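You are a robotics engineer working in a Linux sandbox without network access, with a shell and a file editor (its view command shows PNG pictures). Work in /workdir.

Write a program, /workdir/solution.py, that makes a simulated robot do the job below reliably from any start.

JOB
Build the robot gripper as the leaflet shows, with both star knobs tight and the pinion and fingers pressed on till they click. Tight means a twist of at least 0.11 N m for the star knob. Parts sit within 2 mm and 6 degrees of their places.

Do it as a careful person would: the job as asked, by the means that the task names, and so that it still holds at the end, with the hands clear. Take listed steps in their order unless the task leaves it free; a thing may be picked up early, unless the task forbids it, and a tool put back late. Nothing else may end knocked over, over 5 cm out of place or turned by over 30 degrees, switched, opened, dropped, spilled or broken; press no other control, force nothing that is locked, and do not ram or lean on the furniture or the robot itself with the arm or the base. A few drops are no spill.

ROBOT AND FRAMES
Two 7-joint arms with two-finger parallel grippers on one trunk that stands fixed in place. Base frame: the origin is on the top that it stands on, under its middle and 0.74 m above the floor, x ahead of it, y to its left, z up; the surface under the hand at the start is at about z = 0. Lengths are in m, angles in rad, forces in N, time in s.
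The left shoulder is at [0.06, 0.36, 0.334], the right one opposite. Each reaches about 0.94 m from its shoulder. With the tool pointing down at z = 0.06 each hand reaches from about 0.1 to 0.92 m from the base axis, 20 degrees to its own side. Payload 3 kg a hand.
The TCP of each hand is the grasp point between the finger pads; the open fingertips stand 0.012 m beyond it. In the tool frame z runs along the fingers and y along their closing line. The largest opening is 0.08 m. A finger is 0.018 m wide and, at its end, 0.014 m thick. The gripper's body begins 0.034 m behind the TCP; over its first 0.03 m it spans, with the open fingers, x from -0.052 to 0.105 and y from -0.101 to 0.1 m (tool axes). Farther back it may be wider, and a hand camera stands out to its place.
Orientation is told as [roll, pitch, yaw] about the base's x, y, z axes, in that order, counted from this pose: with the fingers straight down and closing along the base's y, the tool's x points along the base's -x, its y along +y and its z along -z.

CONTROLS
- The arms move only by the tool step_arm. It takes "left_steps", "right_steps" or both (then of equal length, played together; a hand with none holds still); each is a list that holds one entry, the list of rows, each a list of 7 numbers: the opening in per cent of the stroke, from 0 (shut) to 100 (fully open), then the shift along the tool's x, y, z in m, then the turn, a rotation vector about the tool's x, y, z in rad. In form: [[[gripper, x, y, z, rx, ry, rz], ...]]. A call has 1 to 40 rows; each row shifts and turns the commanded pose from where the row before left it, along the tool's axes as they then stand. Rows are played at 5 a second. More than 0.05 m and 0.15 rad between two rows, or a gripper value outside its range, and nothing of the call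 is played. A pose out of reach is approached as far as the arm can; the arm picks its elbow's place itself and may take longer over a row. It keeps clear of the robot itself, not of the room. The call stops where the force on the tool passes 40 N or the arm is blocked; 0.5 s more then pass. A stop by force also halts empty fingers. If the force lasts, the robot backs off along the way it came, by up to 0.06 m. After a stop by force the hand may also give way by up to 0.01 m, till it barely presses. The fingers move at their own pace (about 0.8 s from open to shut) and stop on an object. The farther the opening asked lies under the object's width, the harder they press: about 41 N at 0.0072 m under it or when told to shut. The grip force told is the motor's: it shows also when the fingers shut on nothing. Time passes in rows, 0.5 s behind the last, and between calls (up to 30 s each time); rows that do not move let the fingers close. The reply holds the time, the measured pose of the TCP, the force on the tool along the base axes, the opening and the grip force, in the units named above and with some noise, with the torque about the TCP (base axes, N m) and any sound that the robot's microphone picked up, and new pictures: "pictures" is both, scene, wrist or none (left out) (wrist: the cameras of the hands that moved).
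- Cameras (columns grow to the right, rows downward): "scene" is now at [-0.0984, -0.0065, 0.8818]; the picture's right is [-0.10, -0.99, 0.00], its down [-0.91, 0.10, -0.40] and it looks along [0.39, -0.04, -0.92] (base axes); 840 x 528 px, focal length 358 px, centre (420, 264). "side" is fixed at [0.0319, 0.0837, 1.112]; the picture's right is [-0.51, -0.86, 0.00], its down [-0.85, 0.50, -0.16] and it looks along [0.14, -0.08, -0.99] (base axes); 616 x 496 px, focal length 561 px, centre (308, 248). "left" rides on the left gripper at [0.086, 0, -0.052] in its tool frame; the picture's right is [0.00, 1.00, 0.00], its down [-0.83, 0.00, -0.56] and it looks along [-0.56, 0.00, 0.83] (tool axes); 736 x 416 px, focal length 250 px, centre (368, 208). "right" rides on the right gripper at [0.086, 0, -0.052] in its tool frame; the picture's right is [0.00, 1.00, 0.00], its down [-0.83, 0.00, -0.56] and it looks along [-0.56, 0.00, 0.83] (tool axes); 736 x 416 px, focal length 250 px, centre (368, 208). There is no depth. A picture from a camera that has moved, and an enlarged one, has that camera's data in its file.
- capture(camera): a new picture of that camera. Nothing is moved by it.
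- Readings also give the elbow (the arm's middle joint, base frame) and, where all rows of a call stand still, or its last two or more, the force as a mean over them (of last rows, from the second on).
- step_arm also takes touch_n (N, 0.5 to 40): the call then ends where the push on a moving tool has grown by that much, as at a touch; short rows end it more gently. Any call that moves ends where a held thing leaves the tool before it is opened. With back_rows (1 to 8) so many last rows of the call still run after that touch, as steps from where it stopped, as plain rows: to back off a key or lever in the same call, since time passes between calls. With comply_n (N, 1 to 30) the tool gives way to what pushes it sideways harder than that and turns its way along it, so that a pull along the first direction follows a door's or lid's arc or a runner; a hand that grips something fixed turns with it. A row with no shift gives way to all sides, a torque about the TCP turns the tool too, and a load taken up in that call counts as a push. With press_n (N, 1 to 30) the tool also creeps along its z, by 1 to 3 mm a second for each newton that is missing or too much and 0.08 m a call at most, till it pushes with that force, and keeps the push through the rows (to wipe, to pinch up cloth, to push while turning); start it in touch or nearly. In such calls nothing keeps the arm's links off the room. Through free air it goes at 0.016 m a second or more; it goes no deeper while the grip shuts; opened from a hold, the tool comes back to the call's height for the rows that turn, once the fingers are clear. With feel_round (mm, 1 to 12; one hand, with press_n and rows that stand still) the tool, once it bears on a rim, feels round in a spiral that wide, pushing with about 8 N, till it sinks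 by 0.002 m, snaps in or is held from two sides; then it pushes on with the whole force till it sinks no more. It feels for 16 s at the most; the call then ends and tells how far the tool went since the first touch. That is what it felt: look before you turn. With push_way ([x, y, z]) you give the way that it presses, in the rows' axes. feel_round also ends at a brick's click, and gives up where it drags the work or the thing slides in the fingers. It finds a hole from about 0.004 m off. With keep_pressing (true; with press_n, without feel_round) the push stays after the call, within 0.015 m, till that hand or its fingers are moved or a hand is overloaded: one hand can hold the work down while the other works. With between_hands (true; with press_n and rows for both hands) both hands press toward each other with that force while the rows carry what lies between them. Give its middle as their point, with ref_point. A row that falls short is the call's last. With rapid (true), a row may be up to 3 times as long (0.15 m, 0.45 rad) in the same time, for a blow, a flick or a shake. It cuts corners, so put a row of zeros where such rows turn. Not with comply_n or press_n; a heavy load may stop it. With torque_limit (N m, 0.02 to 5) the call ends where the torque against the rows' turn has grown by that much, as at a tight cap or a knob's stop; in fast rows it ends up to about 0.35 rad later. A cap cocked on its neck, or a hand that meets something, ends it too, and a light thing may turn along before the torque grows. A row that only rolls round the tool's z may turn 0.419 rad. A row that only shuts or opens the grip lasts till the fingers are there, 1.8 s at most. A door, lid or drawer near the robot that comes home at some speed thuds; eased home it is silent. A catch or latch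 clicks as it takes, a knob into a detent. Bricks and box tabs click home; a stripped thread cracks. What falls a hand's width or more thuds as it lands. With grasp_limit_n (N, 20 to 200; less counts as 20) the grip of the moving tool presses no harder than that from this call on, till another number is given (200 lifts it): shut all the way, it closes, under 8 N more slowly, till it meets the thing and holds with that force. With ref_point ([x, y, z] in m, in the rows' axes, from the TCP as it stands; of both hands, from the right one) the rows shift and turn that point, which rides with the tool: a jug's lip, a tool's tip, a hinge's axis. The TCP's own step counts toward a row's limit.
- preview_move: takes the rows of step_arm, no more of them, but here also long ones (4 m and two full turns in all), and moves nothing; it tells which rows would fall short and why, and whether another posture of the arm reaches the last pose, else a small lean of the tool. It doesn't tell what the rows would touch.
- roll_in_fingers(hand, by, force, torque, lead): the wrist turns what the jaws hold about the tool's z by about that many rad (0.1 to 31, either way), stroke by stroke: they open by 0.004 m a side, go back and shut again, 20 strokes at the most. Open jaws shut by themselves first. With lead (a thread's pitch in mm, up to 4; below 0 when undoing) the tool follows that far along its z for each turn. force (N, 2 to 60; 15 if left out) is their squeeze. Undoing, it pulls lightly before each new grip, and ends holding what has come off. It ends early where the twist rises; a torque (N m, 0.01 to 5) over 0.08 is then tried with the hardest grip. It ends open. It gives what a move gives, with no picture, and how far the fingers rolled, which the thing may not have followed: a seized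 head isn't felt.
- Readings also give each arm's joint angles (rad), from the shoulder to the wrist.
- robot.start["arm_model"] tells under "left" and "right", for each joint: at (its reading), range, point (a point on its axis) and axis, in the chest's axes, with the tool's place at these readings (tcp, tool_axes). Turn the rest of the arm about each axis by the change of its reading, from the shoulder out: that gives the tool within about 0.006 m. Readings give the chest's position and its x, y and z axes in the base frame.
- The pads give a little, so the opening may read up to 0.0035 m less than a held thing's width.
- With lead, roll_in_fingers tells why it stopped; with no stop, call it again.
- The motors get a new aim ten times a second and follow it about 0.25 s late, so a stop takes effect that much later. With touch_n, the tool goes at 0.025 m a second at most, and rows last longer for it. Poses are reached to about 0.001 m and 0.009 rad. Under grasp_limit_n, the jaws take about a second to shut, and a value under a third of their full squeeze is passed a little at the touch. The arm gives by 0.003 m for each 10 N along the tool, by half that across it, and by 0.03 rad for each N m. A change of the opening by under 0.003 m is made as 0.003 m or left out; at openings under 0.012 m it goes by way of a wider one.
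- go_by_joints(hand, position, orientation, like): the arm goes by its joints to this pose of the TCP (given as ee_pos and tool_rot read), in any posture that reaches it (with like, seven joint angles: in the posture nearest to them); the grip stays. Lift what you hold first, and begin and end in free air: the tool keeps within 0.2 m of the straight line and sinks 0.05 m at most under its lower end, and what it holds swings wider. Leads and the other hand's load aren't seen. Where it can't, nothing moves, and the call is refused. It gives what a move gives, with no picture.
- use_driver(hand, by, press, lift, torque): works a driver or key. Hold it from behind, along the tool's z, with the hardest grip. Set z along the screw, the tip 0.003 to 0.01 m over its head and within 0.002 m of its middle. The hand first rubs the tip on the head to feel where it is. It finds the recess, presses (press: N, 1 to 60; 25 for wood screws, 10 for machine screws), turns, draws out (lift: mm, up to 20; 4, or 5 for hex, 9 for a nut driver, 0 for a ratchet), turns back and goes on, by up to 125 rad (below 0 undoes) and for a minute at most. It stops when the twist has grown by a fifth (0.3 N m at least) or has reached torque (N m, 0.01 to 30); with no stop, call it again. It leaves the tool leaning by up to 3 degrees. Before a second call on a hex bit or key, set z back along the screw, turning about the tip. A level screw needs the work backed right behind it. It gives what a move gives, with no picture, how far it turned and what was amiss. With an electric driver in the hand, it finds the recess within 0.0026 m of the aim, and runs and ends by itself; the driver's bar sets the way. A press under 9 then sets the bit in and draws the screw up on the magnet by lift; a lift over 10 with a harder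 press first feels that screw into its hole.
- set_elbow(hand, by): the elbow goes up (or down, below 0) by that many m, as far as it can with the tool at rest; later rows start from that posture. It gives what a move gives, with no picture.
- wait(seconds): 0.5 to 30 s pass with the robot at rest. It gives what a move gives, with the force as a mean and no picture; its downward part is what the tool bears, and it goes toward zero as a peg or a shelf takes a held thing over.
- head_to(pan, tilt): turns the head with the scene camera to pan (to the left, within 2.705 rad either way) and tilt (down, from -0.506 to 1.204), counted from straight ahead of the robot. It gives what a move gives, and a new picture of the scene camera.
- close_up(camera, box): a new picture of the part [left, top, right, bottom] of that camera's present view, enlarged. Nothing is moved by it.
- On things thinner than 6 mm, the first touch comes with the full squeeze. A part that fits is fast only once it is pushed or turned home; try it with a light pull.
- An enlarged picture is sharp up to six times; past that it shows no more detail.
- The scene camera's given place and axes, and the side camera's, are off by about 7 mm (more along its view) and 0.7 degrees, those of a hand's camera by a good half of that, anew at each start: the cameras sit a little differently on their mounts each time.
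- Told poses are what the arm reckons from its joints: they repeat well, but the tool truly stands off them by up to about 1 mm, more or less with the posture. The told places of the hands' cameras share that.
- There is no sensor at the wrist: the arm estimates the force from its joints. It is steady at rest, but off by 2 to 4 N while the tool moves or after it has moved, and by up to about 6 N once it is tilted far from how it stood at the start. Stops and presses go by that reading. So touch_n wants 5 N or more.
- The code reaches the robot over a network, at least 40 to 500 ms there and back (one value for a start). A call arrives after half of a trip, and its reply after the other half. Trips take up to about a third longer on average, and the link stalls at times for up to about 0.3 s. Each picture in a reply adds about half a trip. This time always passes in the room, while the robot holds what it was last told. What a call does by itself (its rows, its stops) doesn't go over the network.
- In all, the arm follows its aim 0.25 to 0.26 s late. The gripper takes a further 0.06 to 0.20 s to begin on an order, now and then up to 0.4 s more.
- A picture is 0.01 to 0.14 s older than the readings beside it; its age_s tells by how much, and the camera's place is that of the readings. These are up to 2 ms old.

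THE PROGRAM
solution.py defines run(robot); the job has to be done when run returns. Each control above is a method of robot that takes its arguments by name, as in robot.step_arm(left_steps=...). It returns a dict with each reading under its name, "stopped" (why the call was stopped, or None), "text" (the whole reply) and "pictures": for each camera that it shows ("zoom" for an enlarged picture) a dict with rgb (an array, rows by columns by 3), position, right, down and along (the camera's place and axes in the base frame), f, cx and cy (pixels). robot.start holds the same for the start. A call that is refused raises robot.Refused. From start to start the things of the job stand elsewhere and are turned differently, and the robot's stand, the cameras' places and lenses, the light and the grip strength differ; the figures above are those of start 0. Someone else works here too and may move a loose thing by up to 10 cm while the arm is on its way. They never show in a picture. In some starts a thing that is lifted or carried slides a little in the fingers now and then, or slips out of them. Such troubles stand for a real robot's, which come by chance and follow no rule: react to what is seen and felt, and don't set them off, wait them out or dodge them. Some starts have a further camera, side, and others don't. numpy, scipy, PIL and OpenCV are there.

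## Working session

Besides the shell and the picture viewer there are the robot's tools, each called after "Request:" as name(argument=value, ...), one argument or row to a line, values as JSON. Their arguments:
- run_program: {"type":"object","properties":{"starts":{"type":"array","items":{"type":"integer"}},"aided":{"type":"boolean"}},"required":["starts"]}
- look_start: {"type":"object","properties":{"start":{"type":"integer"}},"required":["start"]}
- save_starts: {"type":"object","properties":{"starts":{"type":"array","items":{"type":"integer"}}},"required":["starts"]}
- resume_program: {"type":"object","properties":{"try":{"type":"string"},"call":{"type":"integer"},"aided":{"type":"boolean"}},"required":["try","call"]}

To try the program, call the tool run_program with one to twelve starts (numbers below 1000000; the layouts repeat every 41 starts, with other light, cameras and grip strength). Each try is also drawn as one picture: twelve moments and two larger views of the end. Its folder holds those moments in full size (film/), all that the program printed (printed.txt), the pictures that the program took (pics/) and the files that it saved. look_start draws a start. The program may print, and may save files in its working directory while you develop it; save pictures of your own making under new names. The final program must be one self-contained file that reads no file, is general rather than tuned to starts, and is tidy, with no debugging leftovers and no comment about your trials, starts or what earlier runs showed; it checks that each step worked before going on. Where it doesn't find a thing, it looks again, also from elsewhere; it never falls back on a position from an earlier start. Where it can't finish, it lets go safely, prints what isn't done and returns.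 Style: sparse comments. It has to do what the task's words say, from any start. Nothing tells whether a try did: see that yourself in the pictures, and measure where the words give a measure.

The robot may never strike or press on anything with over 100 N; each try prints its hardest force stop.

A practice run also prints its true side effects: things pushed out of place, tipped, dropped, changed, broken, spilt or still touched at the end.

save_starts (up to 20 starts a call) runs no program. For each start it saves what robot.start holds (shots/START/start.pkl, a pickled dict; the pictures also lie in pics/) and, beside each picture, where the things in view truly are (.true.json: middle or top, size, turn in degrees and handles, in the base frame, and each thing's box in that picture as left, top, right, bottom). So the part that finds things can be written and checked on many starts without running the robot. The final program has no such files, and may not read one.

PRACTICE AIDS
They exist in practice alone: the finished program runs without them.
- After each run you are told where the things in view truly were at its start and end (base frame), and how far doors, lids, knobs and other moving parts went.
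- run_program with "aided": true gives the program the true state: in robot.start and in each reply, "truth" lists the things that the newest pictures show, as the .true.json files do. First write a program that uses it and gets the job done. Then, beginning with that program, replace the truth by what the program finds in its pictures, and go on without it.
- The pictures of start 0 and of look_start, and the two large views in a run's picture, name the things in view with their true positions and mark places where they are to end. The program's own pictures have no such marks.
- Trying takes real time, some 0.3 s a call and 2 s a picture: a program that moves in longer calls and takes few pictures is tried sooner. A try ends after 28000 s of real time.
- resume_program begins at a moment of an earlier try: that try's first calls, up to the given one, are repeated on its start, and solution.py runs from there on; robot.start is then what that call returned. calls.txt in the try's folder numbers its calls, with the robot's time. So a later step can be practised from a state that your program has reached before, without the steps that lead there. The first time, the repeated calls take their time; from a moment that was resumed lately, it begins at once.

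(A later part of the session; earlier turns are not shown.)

```bash
cd /workdir && cat src/30_kin.py src/35_balls.py src/40_space.py
```

```text
# ---------------------------------------------------------------- the arms

DH = [(0, 0.334, 0), (0, 0, -PI / 2), (0, 0.316, PI / 2), (0.0825, 0, PI / 2),
      (-0.0825, 0.384, -PI / 2), (0, 0, PI / 2), (0.088, 0, PI / 2)]
FLANGE = {"left": at(z=207.2, yaw=-3 * PI / 4), "right": at(z=207.2, yaw=3 * PI / 4)}
FOOT = {"left": np.array([0.06, 0.36, 0.0]), "right": np.array([0.06, -0.36, 0.0])}
SIGN = {"left": np.array([-1, 1, -1, -1, -1, -1, -1]), "right": np.array([1, 1, 1, -1, 1, -1, 1])}
ZERO = {"left": np.array([0, 0, 0, 0, 0, PI, -PI / 4]), "right": np.array([0, 0, 0, 0, 0, PI, PI / 4])}
LOW = np.array([-2.862, -1.728, -2.862, -3.037, -2.862, 0.018, -2.862])
HIGH = np.array([2.862, 1.728, 2.862, -0.105, 2.862, 3.717, 2.862])
FULL_STROKE = 3.2


def joint_frame(k, q):
    a, d, alpha = DH[k]
    c, s, ca, sa = np.cos(q), np.sin(q), math.cos(alpha), math.sin(alpha)
    T = np.zeros(np.shape(q) + (4, 4))
    T[..., 0, 0], T[..., 0, 1], T[..., 0, 3] = c, -s, a
    T[..., 1, 0], T[..., 1, 1], T[..., 1, 2], T[..., 1, 3] = s * ca, c * ca, -sa, -sa * d
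    T[..., 2, 0], T[..., 2, 1], T[..., 2, 2], T[..., 2, 3] = s * sa, c * sa, ca, ca * d
    T[..., 3, 3] = 1
    return T


def chain(hand, Q):
    """The frames of links 1 to 7 and of the tool, for postures Q."""
    frames = [pose(FOOT[hand])]
    for k in range(7):
        frames.append(frames[-1] @ joint_frame(k, np.asarray(Q)[..., k]))
    return frames[1:] + [frames[-1] @ FLANGE[hand]]


def postures(hand, T, q7=np.linspace(-2.8, 2.8, 113), margin=0.03):
    """All postures that reach the tool pose T, one family member for each angle of the last joint."""
    T6 = T @ inv(FLANGE[hand]) @ np.linalg.inv(joint_frame(6, q7))
    w = T6[:, :3, 3] - FOOT[hand] - [0, 0, DH[0][1]]
    upper, fore = math.hypot(0.316, 0.0825), math.hypot(0.384, 0.0825)
    with np.errstate(invalid="ignore"):
        q4 = np.arccos((upper ** 2 + fore ** 2 - (w ** 2).sum(1)) / (2 * upper * fore))
        q4 -= PI + math.atan2(0.0825, 0.316) + math.atan2(0.0825, 0.384)
        # The shoulder as seen from links 5 and 6.
        sx = 0.0825 - 0.0825 * np.cos(q4) - 0.316 * np.sin(q4)
        sz = -0.384 - 0.316 * np.cos(q4) + 0.0825 * np.sin(q4)
        v = -np.einsum("nji,nj->ni", T6[:, :3, :3], w)
        q5 = np.arcsin(v[:, 2] / sx)
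    found = []
    for a5 in (q5, wrap(PI - q5)):
        q6 = (np.arctan2(sz, sx * np.cos(a5)) - np.arctan2(v[:, 1], v[:, 0]) + 1) % (2 * PI) - 1
        R3 = (T6[:, :3, :3] @ np.swapaxes(joint_frame(3, q4) @ joint_frame(4, a5) @ joint_frame(5, q6), 1, 2)[:, :3, :3])
        for s in (1, -1):
            q1 = np.arctan2(s * R3[:, 1, 2], s * R3[:, 0, 2])
            q3 = np.arctan2(s * R3[:, 2, 1], -s * R3[:, 2, 0])
            found.append(np.c_[q1, s * np.arccos(np.clip(R3[:, 2, 2], -1, 1)), q3, q4, a5, q6, q7])
    Q = np.vstack(found)
    return Q[((Q > LOW + margin) & (Q < HIGH - margin)).all(1)]


def apart(hand, a, b):
    """How far the joints stand apart in two postures, at the most."""
    return np.linalg.norm((np.array(chain(hand, a)) - chain(hand, b))[:, :3, 3], axis=1).max()


def nearest(hand, T, q):
    """The posture for T that is most like q, in a list that is empty if there is none."""
    family = postures(hand, T)
    return list(family[np.argsort(np.linalg.norm(family - q, axis=1))[:1]])



def beads(n, a, b, r):
    return [(*p, r) for p in np.linspace(a, b, n)]


LINKS = [np.array(b) * MM for b in (
    beads(3, (0, 0, -170), (0, 0, -60), 58) + beads(2, (0, 0, 0), (0, -70, 0), 61),
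    beads(2, (0, 0, 0), (0, 0, 70), 61) + beads(3, (0, -60, 0), (0, -170, 0), 59),
    beads(2, (0, 0, -100), (30, 20, -50), 60) + beads(2, (82, 0, 0), (82, 55, 0), 58),
    beads(2, (0, 0, 0), (0, 0, 55), 58) + beads(2, (-55, 50, 20), (-82, 100, 0), 60),
    beads(2, (0, 0, -225), (0, 35, -185), 57) + beads(4, (0, 72, -145), (0, 92, -50), 38)
    + beads(2, (0, 25, 0), (0, 75, 0), 56),
    beads(2, (0, 0, 5), (44, 8, 8), 53) + beads(2, (88, -12, 0), (88, 36, 0), 48),
    [(0, 0, 75, 48), (42, 42, 82, 32), (-42, -42, 82, 32)])]
LINK_BALLS = {"right": LINKS,
              "left": [b * ([1, 1, -1, 1] if k % 2 else [1, -1, 1, 1]) for k, b in enumerate(LINKS)]}
PALM_BALLS = np.array(beads(11, (0, -84, -52), (0, 84, -52), 19) + beads(8, (0, -80, -76), (0, 80, -76), 24)
                      + beads(6, (0, -74, -98), (0, 74, -98), 29)
                      + beads(2, (-41, 0, -55), (-41, 0, -74), 19) + [(92, 0, -70, 23), (62, 0, -92, 22), (38, 0, -104, 22)]) * MM
JAW_BALLS = np.array([(x, y, 8, 4) for x in (-5.3, 0, 5.3) for y in (3.8, 10.2)]
                     + [(-2.5, 7.5, 0, 7.5), (2.5, 7.5, 0, 7.5), (0, 15, -11, 9.5), (0, 19, -25, 11)]) * MM
# The room that the robot keeps free around each arm's foot.
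BASE_BALLS = {hand: np.array([(62, y, z, 99) for z in (20, 65, 107)] + [(-10, y, 40, 110)]) * MM
              for hand, y in zip(HANDS, (354.5, -354.5))}


def carried(T, balls):
    """Balls (x, y, z, r) that ride with the frames T, in the base frame."""
    P = balls[:, :3] @ np.swapaxes(T[..., :3, :3], -1, -2) + T[..., None, :3, 3]
    return np.concatenate([P, np.broadcast_to(balls[:, 3:], P.shape[:-1] + (1,))], -1)


def hand_balls(opening):
    jaw = JAW_BALLS + [0, opening / 2, 0, 0]
    return np.vstack([PALM_BALLS, jaw, jaw * [1, -1, 1, 1]])


def arm_balls(hand, Q, tool):
    return [carried(F, b) for F, b in zip(chain(hand, Q), LINK_BALLS[hand] + [tool])]


# ---------------------------------------------------------------- keeping clear

SWAY = np.array([1, 1, 1, 1, 0.6, 0.6, 0.3])


def box(T, x0, x1, y0, y1, z0, z1):
    """A box in the frame T, as its own frame and half its size."""
    low, high = np.array([x0, y0, z0]) * MM, np.array([x1, y1, z1]) * MM
    return T @ pose((low + high) / 2), (high - low) / 2


def filling(boxes):
    """Balls that cover these boxes."""
    balls = []
    for T, half in boxes:
        r = max(half.min(), 5 * MM)
        axes = [np.linspace(-1, 1, math.ceil(1.5 * max(h - r, 0) / r) + 1) * max(h - r, 0) for h in half]
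        balls += [(*put(T, p), 1.2 * r) for p in itertools.product(*axes)]
    return np.array(balls).reshape(-1, 4)


def clearance(boxes, P):
    """The distance from the points P to the nearest box."""
    return np.min([np.linalg.norm(np.maximum(np.abs(put(inv(T), P)) - half, 0), axis=-1) for T, half in boxes], 0)


def ball_gap(A, B):
    d = (A[..., :3] ** 2).sum(-1)[..., None] + (B[..., :3] ** 2).sum(-1)[..., None, :]
    d -= 2 * A[..., :3] @ np.swapaxes(B[..., :3], -1, -2)
    return (np.sqrt(np.maximum(d, 0)) - A[..., 3:] - B[..., None, :, 3]).min((-1, -2))


def strain(hand, Q):
    """How awkward the postures Q are."""
    slack = np.minimum(Q - LOW, HIGH - Q)
    return (0.25 * Q[..., 2] ** 2 + 0.2 * Q[..., 4] ** 2 + 0.1 * Q[..., 0] ** 2 + 0.01 * Q[..., 6] ** 2
            + (np.maximum(0.35 - slack, 0) ** 2).sum(-1) * 8 + np.maximum(Q[..., 3] + 0.9, 0) ** 2 * 6)


def tightness(room):
    return 2 * max(1 - room / 0.015, 0) ** 2


class Space:
    """The room around one arm whose tool fills the given balls, and has to stay away from the barred poses."""

    def __init__(self, hand, tool, boxes, balls, barred):
        self.hand, self.tool, self.balls, self.barred = hand, tool, balls, barred
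        frames = np.array([inv(T) for T, _ in boxes])
        self.axes, self.origin = frames[:, :3, :3].reshape(-1, 3), frames[:, :3, 3].ravel()
        self.half = np.concatenate([half for _, half in boxes])
        self.base = BASE_BALLS[hand]

    def gap(self, B):
        q = (np.abs(B[..., :3] @ self.axes.T + self.origin) - self.half).reshape(B.shape[:-1] + (-1, 3))
        gap = (np.sqrt((np.maximum(q, 0) ** 2).sum(-1).min(-1)) - B[..., 3]).min(-1)
        floor = (B[..., 2] - B[..., 3]).min(-1) + 0.5 * MM
        return np.where(floor < 0, floor, np.minimum(gap, ball_gap(B, self.balls)))

    def tool_room(self, poses):
        B = carried(np.asarray(poses), self.tool)
        return np.minimum(self.gap(B), ball_gap(B, self.base))

    def arm_room(self, Q):
        links = arm_balls(self.hand, Q, self.tool)
        wrist = np.concatenate(links[4:], -2)
        own = np.min([ball_gap(wrist, self.base), ball_gap(wrist, np.concatenate(links[:2], -2)) - 25 * MM,
                      ball_gap(links[7], links[4][..., :5, :])], 0)
        return np.minimum(own, self.gap(np.concatenate(links[1:7], -2) + [0, 0, 0, 10 * MM]))

    def room(self, Q):
        return np.minimum(self.arm_room(Q), self.tool_room(chain(self.hand, Q)[7]))

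    def stance(self, poses):
        """The cost and first posture of the best way to pass through these tool poses, or None."""
        families = [postures(self.hand, T, margin=0.05) for T in poses]
        gaps = [offset(T, B) for T in poses for B in self.barred]
        if not all(len(f) for f in families) or any(dist(d[:3]) < 0.015 and dist(d[3:]) < 0.25 for d in gaps):
            return None
        order = np.argsort(strain(self.hand, families[-1]))
        for some in (order[:12], order[12::3]):
            steps = [families[-1][some]]
            cost = np.zeros(len(some))
            for family in families[-2::-1]:
                d = np.linalg.norm(steps[-1][:, None] - family, axis=2)
                cost += np.where(d.min(1) < 0.8, 0, np.inf)
                steps.append(family[d.argmin(1)])
            Q = np.array(steps)
            if len(some):
                room = self.arm_room(Q).min(0)
                cost += strain(self.hand, Q).max(0) + np.where(room > 0, np.maximum(1 - room / 0.03, 0) ** 2, np.inf)
                if cost.min() < np.inf:
                    return float(cost.min()), Q[-1, cost.argmin()]
        return None

    def lane(self, T, back):
        """The cost and first posture of a straight move that ends at T and begins that far back, or None."""
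        path = [pose(back * k) @ T for k in np.linspace(1, 0, 6)]
        room = self.tool_room(path).min()
        stance = room > MM and self.stance([path[0], path[-1]])
        return (stance[0] + tightness(room), stance[1]) if stance else None

    def free_roll(self, q):
        """How far the hand can roll on about its own axis."""
        rolls = np.linspace(0.1, FULL_STROKE, 30)
        Q = q + rolls[:, None] * np.eye(7)[6]
        blocked = (Q[:, 6] > 2.5) | (self.tool_room(chain(self.hand, Q)[7]) < 6 * MM)
        return rolls[blocked].min(initial=FULL_STROKE) - 0.1

    def hubs(self, ends):
        """Postures to pass by: spread over the table with the tool down, and around both ends."""
        rng = np.random.default_rng(0)
        folds = [(-0.75, -2.75), (-0.3, -2.5), (0.1, -2.3), (-0.45, -2.15), (0.15, -1.8), (-0.9, -2.4)]
        nodes = [(q1, q2, 0, q4, 0, q2 - q4, q7) for q1 in np.arange(-2, 2.1, 0.5) for q2, q4 in folds
                 for q7 in (ends[0][6], ends[1][6], (ends[0][6] + ends[1][6]) / 2)]
        for q in ends:
            T = chain(self.hand, q)[7]
            for shift in [(0, 0, 0.05), (0, 0, 0.12), (0, 0, 0.22), (0.1, 0, 0.05), (-0.1, 0, 0.1), (0.15, 0, 0.15)]:
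                nodes += nearest(self.hand, pose(shift) @ T, q)
            nodes += list(q + rng.normal(0, 0.25, (25, 7)))
        Q = np.clip(nodes, LOW + 0.05, HIGH - 0.05)
        return Q[(self.room(Q) > 0.02) & (chain(self.hand, Q)[7][:, 2, 3] > 0.1)]

    def by_hubs(self, q0, q1, passable):
        nodes = np.vstack([q0, q1, self.hubs((q0, q1))])
        places = chain(self.hand, nodes)[7][:, :3, 3]
        cost = 0.3 + cdist(nodes * SWAY, nodes * SWAY) + 2 * cdist(places, places)
        cost[0, 1] = cost[1, 0] = np.inf
        for _ in range(500):
            before, path = dijkstra(cost, indices=1, return_predecessors=True)[1], [0]
            if before[0] < 0:
                break
            while path[-1] != 1:
                path.append(before[path[-1]])
            blocked = next(((a, b) for a, b in zip(path, path[1:]) if not passable(nodes[a], nodes[b])), None)
            if not blocked:
                return list(nodes[path[1:]])
            cost[blocked] = cost[blocked[::-1]] = np.inf
        return None

    @staticmethod
    def by_trees(q0, q1, passable):
        """Grows a tree of ways from each end till the two meet, then cuts the corners."""
        rng, trees = np.random.default_rng(0), ([[q0]], [[q1]])

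        def closest(tree, q):
            return tree[np.linalg.norm((np.array([way[-1] for way in tree]) - q) * SWAY, axis=1).argmin()]

        for _ in range(4000):
            k = int(len(trees[1]) < len(trees[0]))
            aim = np.clip(q0 + rng.uniform(-0.3, 1.3) * (q1 - q0) + rng.normal(0, 0.8, 7), LOW + 0.05, HIGH - 0.05)
            way = closest(trees[k], aim)
            q = way[-1] + (aim - way[-1]) * min(rng.uniform(0.15, 0.7) / dist(aim, way[-1]), 1)
            if passable(way[-1], q):
                trees[k].append(way + [q])
                rest = closest(trees[1 - k], q)
                if passable(q, rest[-1]):
                    way, found = (way + [q] + rest[::-1])[::1 - 2 * k], []
                    while len(way) > 1:
                        way = way[next(i for i in range(len(way) - 1, 0, -1) if i == 1 or passable(way[0], way[i])):]
                        found.append(way[0])
                    return found
        return None

    def route(self, q0, q1):
        """Postures to go by from q0 to q1 with room to spare, or None."""
        room = np.minimum(self.room(np.array([q0, q1])) - MM, 0.015)
        lowest = min(*chain(self.hand, np.array([q0, q1]))[7][:, 2, 3], 0.1) - 0.02

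        def passable(a, b):
            Q = np.linspace(a, b, 3 + int(np.abs(a - b) @ [30, 30, 25, 25, 15, 12, 8]))
            near = [np.linalg.norm(Q - q, axis=1) for q in (q0, q1)]
            need = np.minimum(0.015, np.minimum(room[0] + 0.03 * near[0], room[1] + 0.03 * near[1]))
            return (chain(self.hand, Q)[7][:, 2, 3].min() > lowest
                    and all((self.room(Q[k::4]) > need[k::4]).all() for k in (2, 0, 1, 3) if k < len(Q)))

        return [q1] if passable(q0, q1) else self.by_hubs(q0, q1, passable) or self.by_trees(q0, q1, passable)
```

```bash
cd /workdir && cat src/50_arm.py src/60_rig.py
```

```text
# ---------------------------------------------------------------- driving an arm

CAMERA = pose((0.0864, 0, -0.052), turn((0, -0.597, 0)) @ rz(PI / 2))
GIVE = 0.35 * MM


class Trouble(Exception):
    """A step did not go as it should."""


class Lost(Trouble):
    """A part is not where it should be; it was last near that place."""

    def __init__(self, message, kind, place):
        super().__init__(message)
        self.kind, self.place = kind, place


class Link:
    """The robot and its latest readings."""

    def __init__(self, robot):
        self.robot, self.now, self.clicks = robot, robot.start, 0

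    def call(self, control, **arguments):
        try:
            reply = getattr(self.robot, control)(**arguments)
        except self.robot.Refused as refusal:
            note("REFUSED", control, str(refusal))  #DEV
            raise Trouble(f"{control} was refused ({refusal})") from None
        if "left_ee_pos" in reply:
            self.now = reply
        heard = [line for line in reply["text"].splitlines() if line.startswith("heard")]
        self.clicks += any("snap" in line or "click" in line for line in heard)
        trace(control, arguments, reply)  #DEV
        return reply

    def zoom(self, camera, corner, size):
        return self.call("close_up", camera=camera, box=[*corner.tolist(), *(corner + size).tolist()])["pictures"]["zoom"]


class Arm:
    def __init__(self, link, hand):
        self.link, self.hand = link, hand
        self.opening, self.mount, self.calibrated = self.width, np.zeros(6), False
        self.load, self.hold, self.grip, self.gripped, self.aim = None, None, None, 0.0, self.T
        self.lens = View(link.now["pictures"].get(hand) or link.call("capture", camera=hand)["pictures"][hand])
        self.gaps, self.barred = [], []

    def read(self, name):
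        return np.array(self.link.now[f"{self.hand}_{name}"], float)

    @property
    def T(self):
        return pose(self.read("ee_pos"), Rotation.from_euler("xyz", self.read("tool_rot")).as_matrix() @ DOWN)

    @property
    def q(self):
        return SIGN[self.hand] * self.read("joint angles") + ZERO[self.hand]

    @property
    def width(self):
        return float(self.read("grip_width"))

    def mind_load(self, reply):
        if self.load and self.opening == 0 and ("left the tool" in (reply["stopped"] or "") or self.width < self.gripped / 2):
            kind, self.load = self.load.kind, None
            raise Lost(f"the {kind} slipped out of the {self.hand} hand", kind, self.T[:3, 3] * [1, 1, 0])
        return reply

    def play(self, poses, **options):
        """Plays one row for each of these poses, and keeps track of the commanded pose."""
        for k in range(0, len(poses), 40):
            path = [self.aim] + poses[k:k + 40]
            rows = [[min(self.opening / 0.08, 1) * 100, *offset(a, b).tolist()] for a, b in zip(path, path[1:])]
            reply = self.link.call("step_arm", **{f"{self.hand}_steps": [rows]}, **options)
            short = "out of reach" in reply["text"]
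            self.aim = self.T if reply["stopped"] or short else path[-1]
            if short:
                self.barred.append(poses[-1])
            elif "press_n" in options and not reply["stopped"]:
                self.aim = nudge(self.aim, (0, 0, offset(self.aim, self.T)[2] + GIVE * options["press_n"], 0, 0, 0))
            note("   rows", len(rows), "miss", np.round(offset(path[-1], self.T) * 1000, 1), "F", self.read("contact_force"), "w", self.width)  #DEV
            if self.mind_load(reply)["stopped"]:
                break
        return reply

    def line(self, A, B, pace):
        d = offset(A, B)
        n = max(1, math.ceil(max(dist(d[:3]) / pace, dist(d[3:]) / min(5 * pace, 0.14))))
        return [nudge(A, d * k / n) for k in range(1, n + 1)]

    def glide(self, T, pace=0.025, **options):
        """A straight move, at that pace in m a row."""
        return self.play(self.line(self.aim, T, pace), **options)

    def settle(self, T, pace=0.015, **options):
        """A straight move whose last row is large enough to get past the arm's dead band."""
        near = nudge(lifted(T, 1.5 * MM), (0, 0, 0, 0, 0, 0.012))
        return self.play(self.line(self.aim, near, pace) + [near, T], **options)

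    def jaws(self, opening):
        self.opening = opening = min(opening, 0.08)
        for _ in range(4):
            if abs(self.width - opening) < 3 * MM:
                return
            self.play([self.aim] * 2)
        raise Trouble(f"the {self.hand} jaws don't open")

    def shut(self, width):
        """Shuts the jaws, and tells whether they hold something of that width."""
        self.opening, before = 0.0, 1.0
        for _ in range(3):
            self.play([self.aim] * 2)
            if self.width < width + 2.5 * MM or self.width > before - MM:
                break
            before = self.width
        self.gripped = self.width
        return -3.6 * MM < self.width - width < 2.5 * MM

    def roll(self, angle, pace=0.4, **options):
        """Turns the hand about its own axis, clockwise as seen from behind."""
        angles = np.linspace(0, angle, 2 + int(abs(angle) / pace))[1:]
        if self.play([self.aim @ at(yaw=a) for a in angles], **options)["stopped"]:
            raise Trouble(f"the {self.hand} hand was stopped as it turned")

    def ease(self):
        """Takes the push off after a press."""
        self.glide(nudge(self.aim, (0, 0, offset(self.aim, self.T)[2], 0, 0, 0)))

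    def rise(self, height):
        self.aim, goal = self.T, lifted(self.T, height)
        if "out of reach" in self.glide(goal)["text"]:
            for q in nearest(self.hand, goal, self.q):
                self.swing(q)

    def swing(self, q):
        T = chain(self.hand, q)[7]
        try:
            reply = self.link.call("go_by_joints", hand=self.hand, position=T[:3, 3].tolist(),
                                   orientation=Rotation.from_matrix(T[:3, :3] @ DOWN).as_euler("xyz").tolist(),
                                   like=((q - ZERO[self.hand]) * SIGN[self.hand]).tolist())
        except Trouble:
            note("   by rows", np.round(self.q, 2), np.round(q, 2))  #DEV
            path = [self.aim, *chain(self.hand, np.linspace(self.q, q, 11)[1:])[7]]
            return self.play([S for A, B in zip(path, path[1:]) for S in self.line(A, B, 0.025)])
        self.aim = self.T if reply["stopped"] else T
        note("   swing", self.hand, np.round(q, 2), "miss", np.round(np.abs(self.q - q).max(), 3), np.round(dist(self.T[:3, 3], T[:3, 3]) * 1000, 1), reply["stopped"] or "")  #DEV
        return self.mind_load(reply)

    def follow(self, route):
        """Goes straight by the joints through these postures, and tells whether the arm kept to that way."""
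        for q in route:
            way = np.linspace(self.q, q, math.ceil((np.abs(q - self.q) / [1.0, 1.0, 1.2, 1.2, 1.6, 1.6, 6]).max()) + 1)
            for before, step in zip(way, way[1:]):
                if self.swing(step)["stopped"]:
                    self.barred.append(chain(self.hand, route[-1])[7])
                    self.swing(before)
                    raise Trouble(f"the {self.hand} arm was stopped on its way")
                if apart(self.hand, self.q, step) > 0.08:
                    return False
        return True

    def screens(self, T):
        """The jaws and what they hold, with the tool at T."""
        jaws = [(JAW, T @ pose(R=rz(a)) @ pose((0, self.width / 2, 0))) for a in (0, PI)]
        return jaws + ([(self.load.shape, T @ self.hold)] if self.load else [])

    def view(self, picture):
        """The told places of camera and tool disagree by a constant, which is taken out here."""
        self.gaps.append(picture["position"] - (self.T @ CAMERA)[:3, 3])
        view = View(dict(picture, position=picture["position"] - np.median(self.gaps, 0)), self.mount)
        view.tool = view.told @ inv(CAMERA)
        view.screens = self.screens(view.tool)
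        return view

    def wide(self):
        return self.view(self.link.call("capture", camera=self.hand)["pictures"][self.hand])

    def look(self, points, margin=0.004):
        """An enlarged picture of these points."""
        lens = self.lens
        lens.told = self.T @ CAMERA
        lens.remount(self.mount)
        uv = np.clip(lens.project(points), 0, lens.size)
        extent = uv.max(0) - uv.min(0) + 2 * margin * lens.scale(np.mean(points, 0))
        size = np.round(lens.size * np.clip((extent / lens.size).max(), 1 / 6, 1)).astype(int)
        corner = np.clip((uv.max(0) + uv.min(0) - size) / 2, 0, lens.size - size).astype(int)
        return self.view(self.link.zoom(self.hand, corner, size))


# ---------------------------------------------------------------- the table and the two arms

PARKED = {hand: np.array([0.7 * s, -0.45, 0, -2.35, 0, 1.4, -0.8 * s]) for hand, s in zip(HANDS, (1, -1))}
MAST = ([box(at(yaw=k * PI / 4), -49, 49, -20, 20, 0, 60) for k in range(4)]
        + [box(at(), -34, 34, -34, 34, 60, 84), box(at(), -110, 75, -25, 25, 84, 107),
           box(pose((0, 0, 0.104), turn((0, -0.11, 0))), -40, 16, -22, 22, 0, 900), box(at(), -200, -20, -70, 70, 780, 1000)])
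FENCE = box(at(), -600, 800, 790, 1200, 0, 1200)


class Thing:
    """A part of the kit. Its source is the wide picture that showed it, till it has been seen from close by."""

    def __init__(self, kind, T, merit=1.0, source=None):
        self.kind, self.shape, self.T, self.merit, self.source = kind, SHAPES[kind], T, merit, source
        self.members = [(kind, np.eye(4))]

    def boxes(self, T=None):
        T = self.T if T is None else T
        return [box(T @ seat, *b) for kind, seat in self.members for b in BULK[kind]]

    def points(self, T=None):
        corners = list(itertools.product(*zip(self.shape.low, self.shape.high)))
        return put(self.T if T is None else T, corners)

    @property
    def middle(self):
        return put(self.T, self.shape.middle)

    @property
    def upright(self):
        return self.T[2, 2] > 0.98

    @property
    def spin(self):
        """How far to look for its heading."""
        return 0 if self.kind == "spacer" and self.upright else 0.06

    def set_member(self, n, kind, seat):
        self.members[n:n + 1] = [(kind, seat)]
        self.shape = merged([(SHAPES[k], S) for k, S in self.members])

    def drop_member(self):
        self.members.pop()
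        self.set_member(0, *self.members[0])


class Clutter:
    kind = "clutter"

    def __init__(self, T, size, source=None):
        self.T, self.size, self.source = T, np.array(size), source

    def boxes(self):
        return [(lifted(self.T, self.size[2] / 2), self.size / 2)]


class Rig:
    def __init__(self, robot):
        self.link = Link(robot)
        self.arms = [Arm(self.link, hand) for hand in HANDS]
        self.things, self.bulky, self.clutter, self.walls = [], [], [], []

    def other(self, arm):
        return self.arms[arm is self.arms[0]]

    def everything(self, skip=()):
        return [t for t in self.things + self.bulky + self.clutter + self.walls if t not in skip]

    def space(self, arm, opening, skip=(), beside=None, load=np.zeros((0, 4))):
        """The room for an arm with that opening and load, beside the other arm's balls (parked, if not given)."""
        other = self.other(arm).hand
        beside = arm_balls(other, PARKED[other], hand_balls(0.08)) if beside is None else beside
        balls = np.vstack([np.vstack(beside) + [0, 0, 0, 25 * MM], BASE_BALLS[other]])
        boxes = MAST + [FENCE] + [b for t in self.everything(skip) for b in t.boxes()]
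        return Space(arm.hand, np.vstack([hand_balls(min(opening, 0.08)), load]), boxes, balls, arm.barred)

    def travel(self, arm, q):
        """Brings an arm to a posture, and plans anew where it strays."""
        other = self.other(arm)
        load = filling(arm.load.boxes(arm.hold) if arm.load else [])
        space = self.space(arm, arm.width, (), arm_balls(other.hand, other.q, hand_balls(other.width)), load)
        for _ in range(4):
            route = space.route(arm.q, q)
            if route is None:
                break
            if arm.follow(route):
                return
        arm.barred.append(chain(arm.hand, q)[7])
        raise Trouble(f"the {arm.hand} arm finds no free way")

    def park(self, arm):
        if dist(arm.q, PARKED[arm.hand]) > 0.2:
            self.travel(arm, PARKED[arm.hand])

    def engage(self, arm, q):
        self.park(self.other(arm))
        self.travel(arm, q)

    def effort(self, arm, q):
        """The cost of bringing an arm to that posture."""
        other = self.other(arm)
        return 0.12 * dist(arm.q, q) + 0.3 * (dist(other.q, PARKED[other.hand]) > 0.2)

    def viewpoints(self, arm, P, height, yaws=np.arange(12) * PI / 6):
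        """(cost, posture, heading) for upright poses of the hand from which its camera sees P."""
        space, found = self.space(arm, arm.width), []
        for yaw in yaws:
            T = pose(P + UP * height, rz(yaw) @ DOWN) @ pose((0.35 * height - 0.07, 0, 0))
            stance = space.tool_room(T) > 0.02 and space.stance([T])
            if stance:
                found.append((*stance, yaw))
        return found
```

```bash
cd /workdir && cat src/65_scout.py
```

```text
# ---------------------------------------------------------------- looking for things

CELLS = np.array(list(itertools.product(np.arange(-0.04, 0.66, 0.02), np.arange(-0.9, 0.62, 0.02), [0.01])))
SURE = 0.33


def overlap(a, b, margin):
    """Whether the middle of one of two things lies in the other, as seen from above."""
    return any(clearance(s.boxes(), t.boxes()[0][0][:3, 3] * [1, 1, 0] + np.linspace(0, 0.02, 5)[:, None] * UP).min() < margin
               for s, t in ((a, b), (b, a)))


class Scout(Rig):
    def __init__(self, robot):
        super().__init__(robot)
        self.tone, self.decoys, self.body, self.latest, self.drift = None, [], None, None, np.zeros(3)

    def head_view(self, pan=0.0):
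        """A picture of the scene camera, shifted by as much as its earlier ones were off."""
        picture = self.link.call("head_to", pan=pan, tilt=1.2)["pictures"]["scene"]
        self.latest = View(dict(picture, position=picture["position"] + self.drift))
        return self.latest

    def map_wall(self):
        """Measures the table's tint and its far edge, and gives the picture."""
        view = self.head_view()
        self.tone = table_tone(view)
        self.walls = [Clutter(pose((far_edge(view, colours(view, self.tone)) + 0.23, 0, 0)), (0.5, 3, 1.2), view)]
        note("wall", self.walls[0].T[0, 3] - 0.25)  #DEV
        return view

    def survey(self):
        """Clears the view, then finds the kit and all that stands around it."""
        self.things, self.bulky, self.clutter = [], [], [Clutter(at(600), (0.44, 2.4, 0.29))]
        self.map_wall()
        for arm in self.arms:
            arm.glide(pose((-0.04, 0, max(0.36 - arm.T[2, 3], 0))) @ arm.T)
        for arm in self.arms:
            self.park(arm)
        views, self.clutter = {"scene": self.map_wall(), **{arm.hand: arm.wide() for arm in self.arms}}, []
        masks = {view: colours(view, self.tone) for view in views.values()}
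        seen = [(score, thing, view) for view in masks for score, thing in bulky_things(view, masks[view])
                if clearance(self.walls[0].boxes(), thing.T[:3, 3]) > 0.06]
        for score, thing, view in sorted(seen, key=lambda s: -s[0]):
            if all(dist(thing.T[:2, 3], t.T[:2, 3]) > (0.4 if t.kind == thing.kind else 0.15) for t in self.bulky):
                thing.refit(view, masks[view])
                self.bulky.append(thing)
                note("bulky", thing.kind, view.tool is None, round(score, 2), thing.T[:2, 3], round(math.degrees(heading(thing.T))))  #DEV
        cells = CELLS
        for camera, view in views.items():
            cells = self.scan(camera, view, cells, SHAPES)
        for view in masks:
            self.map_clutter(view, masks[view])

    def map_clutter(self, view, masks):
        known = self.everything()
        for patch, P in islands(view, ~masks["wood"], masks["wood"], 100 * MM ** 2, 0.02, 0.6):
            outline = view.ground(cv2.findNonZero(patch)[:, 0], 0.008)[:, :2]
            middle, size, angle = cv2.minAreaRect(outline.astype(np.float32))
            steep = dist(P[:2], view.eye[:2]) < 1.2 * view.eye[2]
            if steep and max(size) < 0.17 and min(size) > 0.008 and masks["odd"][patch > 0].mean() > 0.3:
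                thing = Clutter(pose((*middle, 0), rz(math.radians(angle))), (*size, min(0.8 * min(size), 0.06)), view)
                if not any(overlap(thing, t, 0.005 if t.source is view else 0.02) for t in known):
                    self.clutter.append(thing)

    def scan(self, camera, view, cells, kinds):
        """Looks closely at those cells of the table that a wide picture shows, and gives back the others."""
        masks = colours(view, self.tone)
        px = float(view.scale(view.ground(view.size / 2)))
        table = masks["wood"].astype(np.uint8)
        for patch, _ in islands(view, ~masks["wood"], masks["wood"], 0, 0.02, 0.5):
            table |= cv2.dilate(patch, disc(2))
        self.record(view, view, [k for k in kinds if SHAPES[k].radius * px > 22])
        uv = view.project(cells)
        facing = unit(view.eye - cells)
        todo = view.shows(uv, 6) & (sample(table, uv) > 0) & (facing[:, 2] > 0.62) & (facing @ view.T[:3, 2] < -0.3)
        done = np.zeros(len(cells), bool)
        size = np.round(view.size * np.clip(0.75 * MM * px, 1 / 6, 0.6)).astype(int)
        corners = np.array(list(itertools.product(*(np.linspace(0, n, 25).astype(int) for n in view.size - size))))
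        rim = np.minimum(0.025 * px, size / 8)
        inside = (np.abs(uv - (corners + size / 2)[:, None]) < size / 2 - rim).all(2)
        while (inside @ (todo & ~done).astype(int)).max() > min(25, len(cells) // 20):
            best = (inside @ (todo & ~done).astype(int)).argmax()
            picture = self.link.zoom(camera, corners[best], size)
            picture = dict(picture, position=view.told[:3, 3])
            self.record(View(picture, offset(view.told, view.T), view.tool, view.screens), view, kinds)
            done |= inside[best] & todo
        return cells[~done]

    def record(self, view, source, kinds):
        masks, work = colours(view, self.tone), [t for t in self.things if t is self.body]
        view.screens = view.screens + [(t.shape, t.T) for t in work]
        for kind in kinds:
            rivals = self.loose(kind)
            shape = self.body.shape if kind == "body" and self.body and len(self.body.members) > 1 else None
            for merit, T in spot(view, masks, kind, shape):
                if kind in ("pinion", "knob") and T[2, 2] < -0.98:
                    T = T @ pose(R=turn((PI, 0, 0)))
                T = grounded(SHAPES[kind], T, RESTS[kind][0][2, 3])
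                thing = Thing(kind, T, merit - 0.15 * (kind == "spacer" and T[2, 2] < 0.9), source)
                twins = [t for t in rivals if dist(t.middle, thing.middle) < 0.02 + thing.shape.radius / 2][:1]
                rivals = [t for t in rivals if t not in twins]
                twins += [t for t in self.things if t.kind != kind and overlap(thing, t, 0.004)]
                refuted = any(k == kind and dist(P, thing.middle) < 0.02 for k, P in self.decoys)
                sight = np.linspace(thing.middle, view.eye, 200)
                refuted |= clearance([FENCE] + [b for t in self.bulky + work for b in t.boxes()], sight).min() == 0
                beaten = any(t.merit + 0.15 * (t.kind == kind and t.source is not source) > thing.merit for t in twins)
                if thing.merit > SURE and not refuted and not beaten:
                    note("  seen", kind, round(thing.merit, 2), thing.middle, "up", T[2, :3], round(math.degrees(heading(T))))  #DEV
                    self.things = [t for t in self.things if t not in twins] + [thing]
                    self.clutter = [c for c in self.clutter if not (c.source and overlap(c, thing, 0.005))]

    def loose(self, kind):
        return [t for t in self.things if t.kind == kind]

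    def hover(self, P, height, count):
        """Yields an arm each time that its camera is over P, seeing it from another side."""
        options = [(c + self.effort(a, q) + 2 * (not a.calibrated), a, q, yaw)
                   for a in self.arms for c, q, yaw in self.viewpoints(a, P, height)]
        for _ in range(count):
            if options:
                _, arm, q, yaw = min(options, key=lambda o: o[0])
                options = [o for o in options if abs(wrap(o[3] - yaw)) > 1.8]
                self.engage(arm, q)
                if not arm.load:
                    arm.jaws(0.08)
                yield arm

    def lookouts(self, near):
        """Yields (camera, wide picture, cells to scan) from one place after another, beginning near that place."""
        def around(P):
            return CELLS[np.linalg.norm(CELLS - P, axis=1) < 0.2]

        for arm in self.hover(near, 0.24, 2) if near is not None else ():
            yield arm.hand, arm.wide(), around(near)
        for arm in self.arms:
            self.park(arm)
        for pan in (0.9, -0.9) if near is None else ():
            yield "scene", self.head_view(pan), around(np.zeros(3))
        yield "scene", self.head_view(), CELLS
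        for arm in self.arms:
            yield arm.hand, arm.wide(), CELLS
        places = [(0.12, 0.12), (0.12, -0.12), (0.4, 0.2), (0.4, -0.2), (0.3, -0.6), (0.3, 0.5), (0.1, -0.65)]
        for P in [t.middle * [1, 1, 0] for t in [self.body] if t] + [np.array([*p, 0]) for p in places]:
            for arm in self.hover(P, 0.24, 2):
                yield arm.hand, arm.wide(), around(P)

    def search(self, kind, near=None):
        """Looks about for a part of that kind that it didn't know of; only briefly while it knows of another."""
        before = len(self.loose(kind))
        note("search", kind, near)  #DEV
        for k, (camera, view, cells) in enumerate(self.lookouts(near)):
            self.scan(camera, view, cells, [kind])
            if len(self.loose(kind)) > before or before and k > 0:
                return
        self.decoys = []
        raise Trouble(f"no {kind} is to be seen")

    def forget(self, thing, why):
        """Gives up what is known of a thing; a doubtful one is not believed again at that place."""
        self.things.remove(thing)
        self.decoys += [(thing.kind, thing.middle)] * bool(thing.merit < 0.5)
        return Lost(why, thing.kind, thing.middle * [1, 1, 0] if thing.merit > 0.5 else None)

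    def identify(self, arm, thing):
        """Measures a thing from close by, and gives the picture."""
        view = arm.look(thing.points(), 0.016 + thing.source.slack if thing.source else 0.012)
        masks, fits = colours(view, self.tone), []
        if thing is not self.body and self.body in self.things:
            view.screens.append((self.body.shape, self.body.T))
        doubtful = arm.calibrated and thing.upright and thing.kind in ("body", "servo") and (thing.source or len(thing.members) == 1)
        for yaw in (0, PI) if doubtful else (0,):
            T, quality = slide(view, thing.shape, thing.T @ at(yaw=yaw), 0.012 if thing.source else 0.006, thing.spin)
            fits.append((quality * (1.1 if thing.upright else 1), T))
        if max(f[0] for f in fits) < 0.33 or thing is not self.body:
            fits += spot(view, masks, thing.kind, thing.shape if len(thing.members) > 1 else None)
        fits = [(merit, T, [t for t in self.loose(thing.kind) if t is not thing and t is not self.body
                            and dist(t.middle, put(T, thing.shape.middle)) < 0.015]) for merit, T in fits]
        merit, T, doubles = max(fits, key=lambda f: f[0] / (1.5 if f[2] else 1))
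        snap("see_" + thing.kind, view, [(thing.shape, T)])  #DEV
        note("identify", thing.kind, arm.hand, [round(f[0], 2) for f in fits], mm(put(T, thing.shape.middle) - thing.middle), "up", T[2, :3], "z", mm(T[2, 3]))  #DEV
        if merit < (0.2 if thing is self.body else 0.27):
            raise self.forget(thing, f"the {thing.kind} isn't where it was")
        self.correct(thing.source, (put(T, thing.shape.middle) - thing.middle) * [1, 1, 0])
        self.things = [t for t in self.things if t not in doubles]
        thing.T, thing.merit, thing.source = T, 1.0, None
        self.clutter = [c for c in self.clutter if not (c.source and overlap(c, thing, 0.005))]
        return view

    def correct(self, source, error):
        """What one picture showed is off by about the same amount all over."""
        if source and dist(error) < source.slack:
            source.slack = 0.012
            self.drift = self.drift + error * (source is self.latest)
            for thing in self.everything():
                if thing.source is source:
                    thing.T = pose(error) @ thing.T

    def glance(self, arm, clutter=False):
        """Measures the leaflet or carton next to a hand anew and, if asked, maps what else lies there."""
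        near = [t for t in self.bulky if clearance(t.boxes(), arm.T[:3, 3] - UP * 0.02) < 0.14]
        if arm.calibrated and (near or clutter):
            view = arm.wide()
            masks = colours(view, self.tone)
            for thing in near:
                thing.refit(view, masks)
            if clutter:
                self.map_clutter(view, masks)

    def calibrate(self, arm):
        """Finds how the hand's camera sits, from four views of the body."""
        if arm.calibrated:
            return
        body, views = self.body, []
        arm.jaws(0.08)
        sets = list(itertools.combinations(self.viewpoints(arm, body.middle, 0.11), 4))
        if not sets:
            raise Trouble(f"the {arm.hand} hand can't get over the body")
        best = min(sets, key=lambda s: sum(o[0] for o in s) + 2 * abs(sum(np.exp(1j * o[2]) for o in s)))
        for _, q, _ in sorted(best, key=lambda o: o[1][6], reverse=bool(arm.q[6] > 0)):
            self.engage(arm, q)
            views.append(arm.look(body.points(), 0.012) if views else self.identify(arm, body))
        result = hand_eye(views, body.shape, lifted(body.T, -body.T[2, 3]))
        if result is None:
            raise Trouble("the views of the body don't agree")
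        (arm.mount, body.T), arm.calibrated = result, True
        self.identify(arm, body)
```

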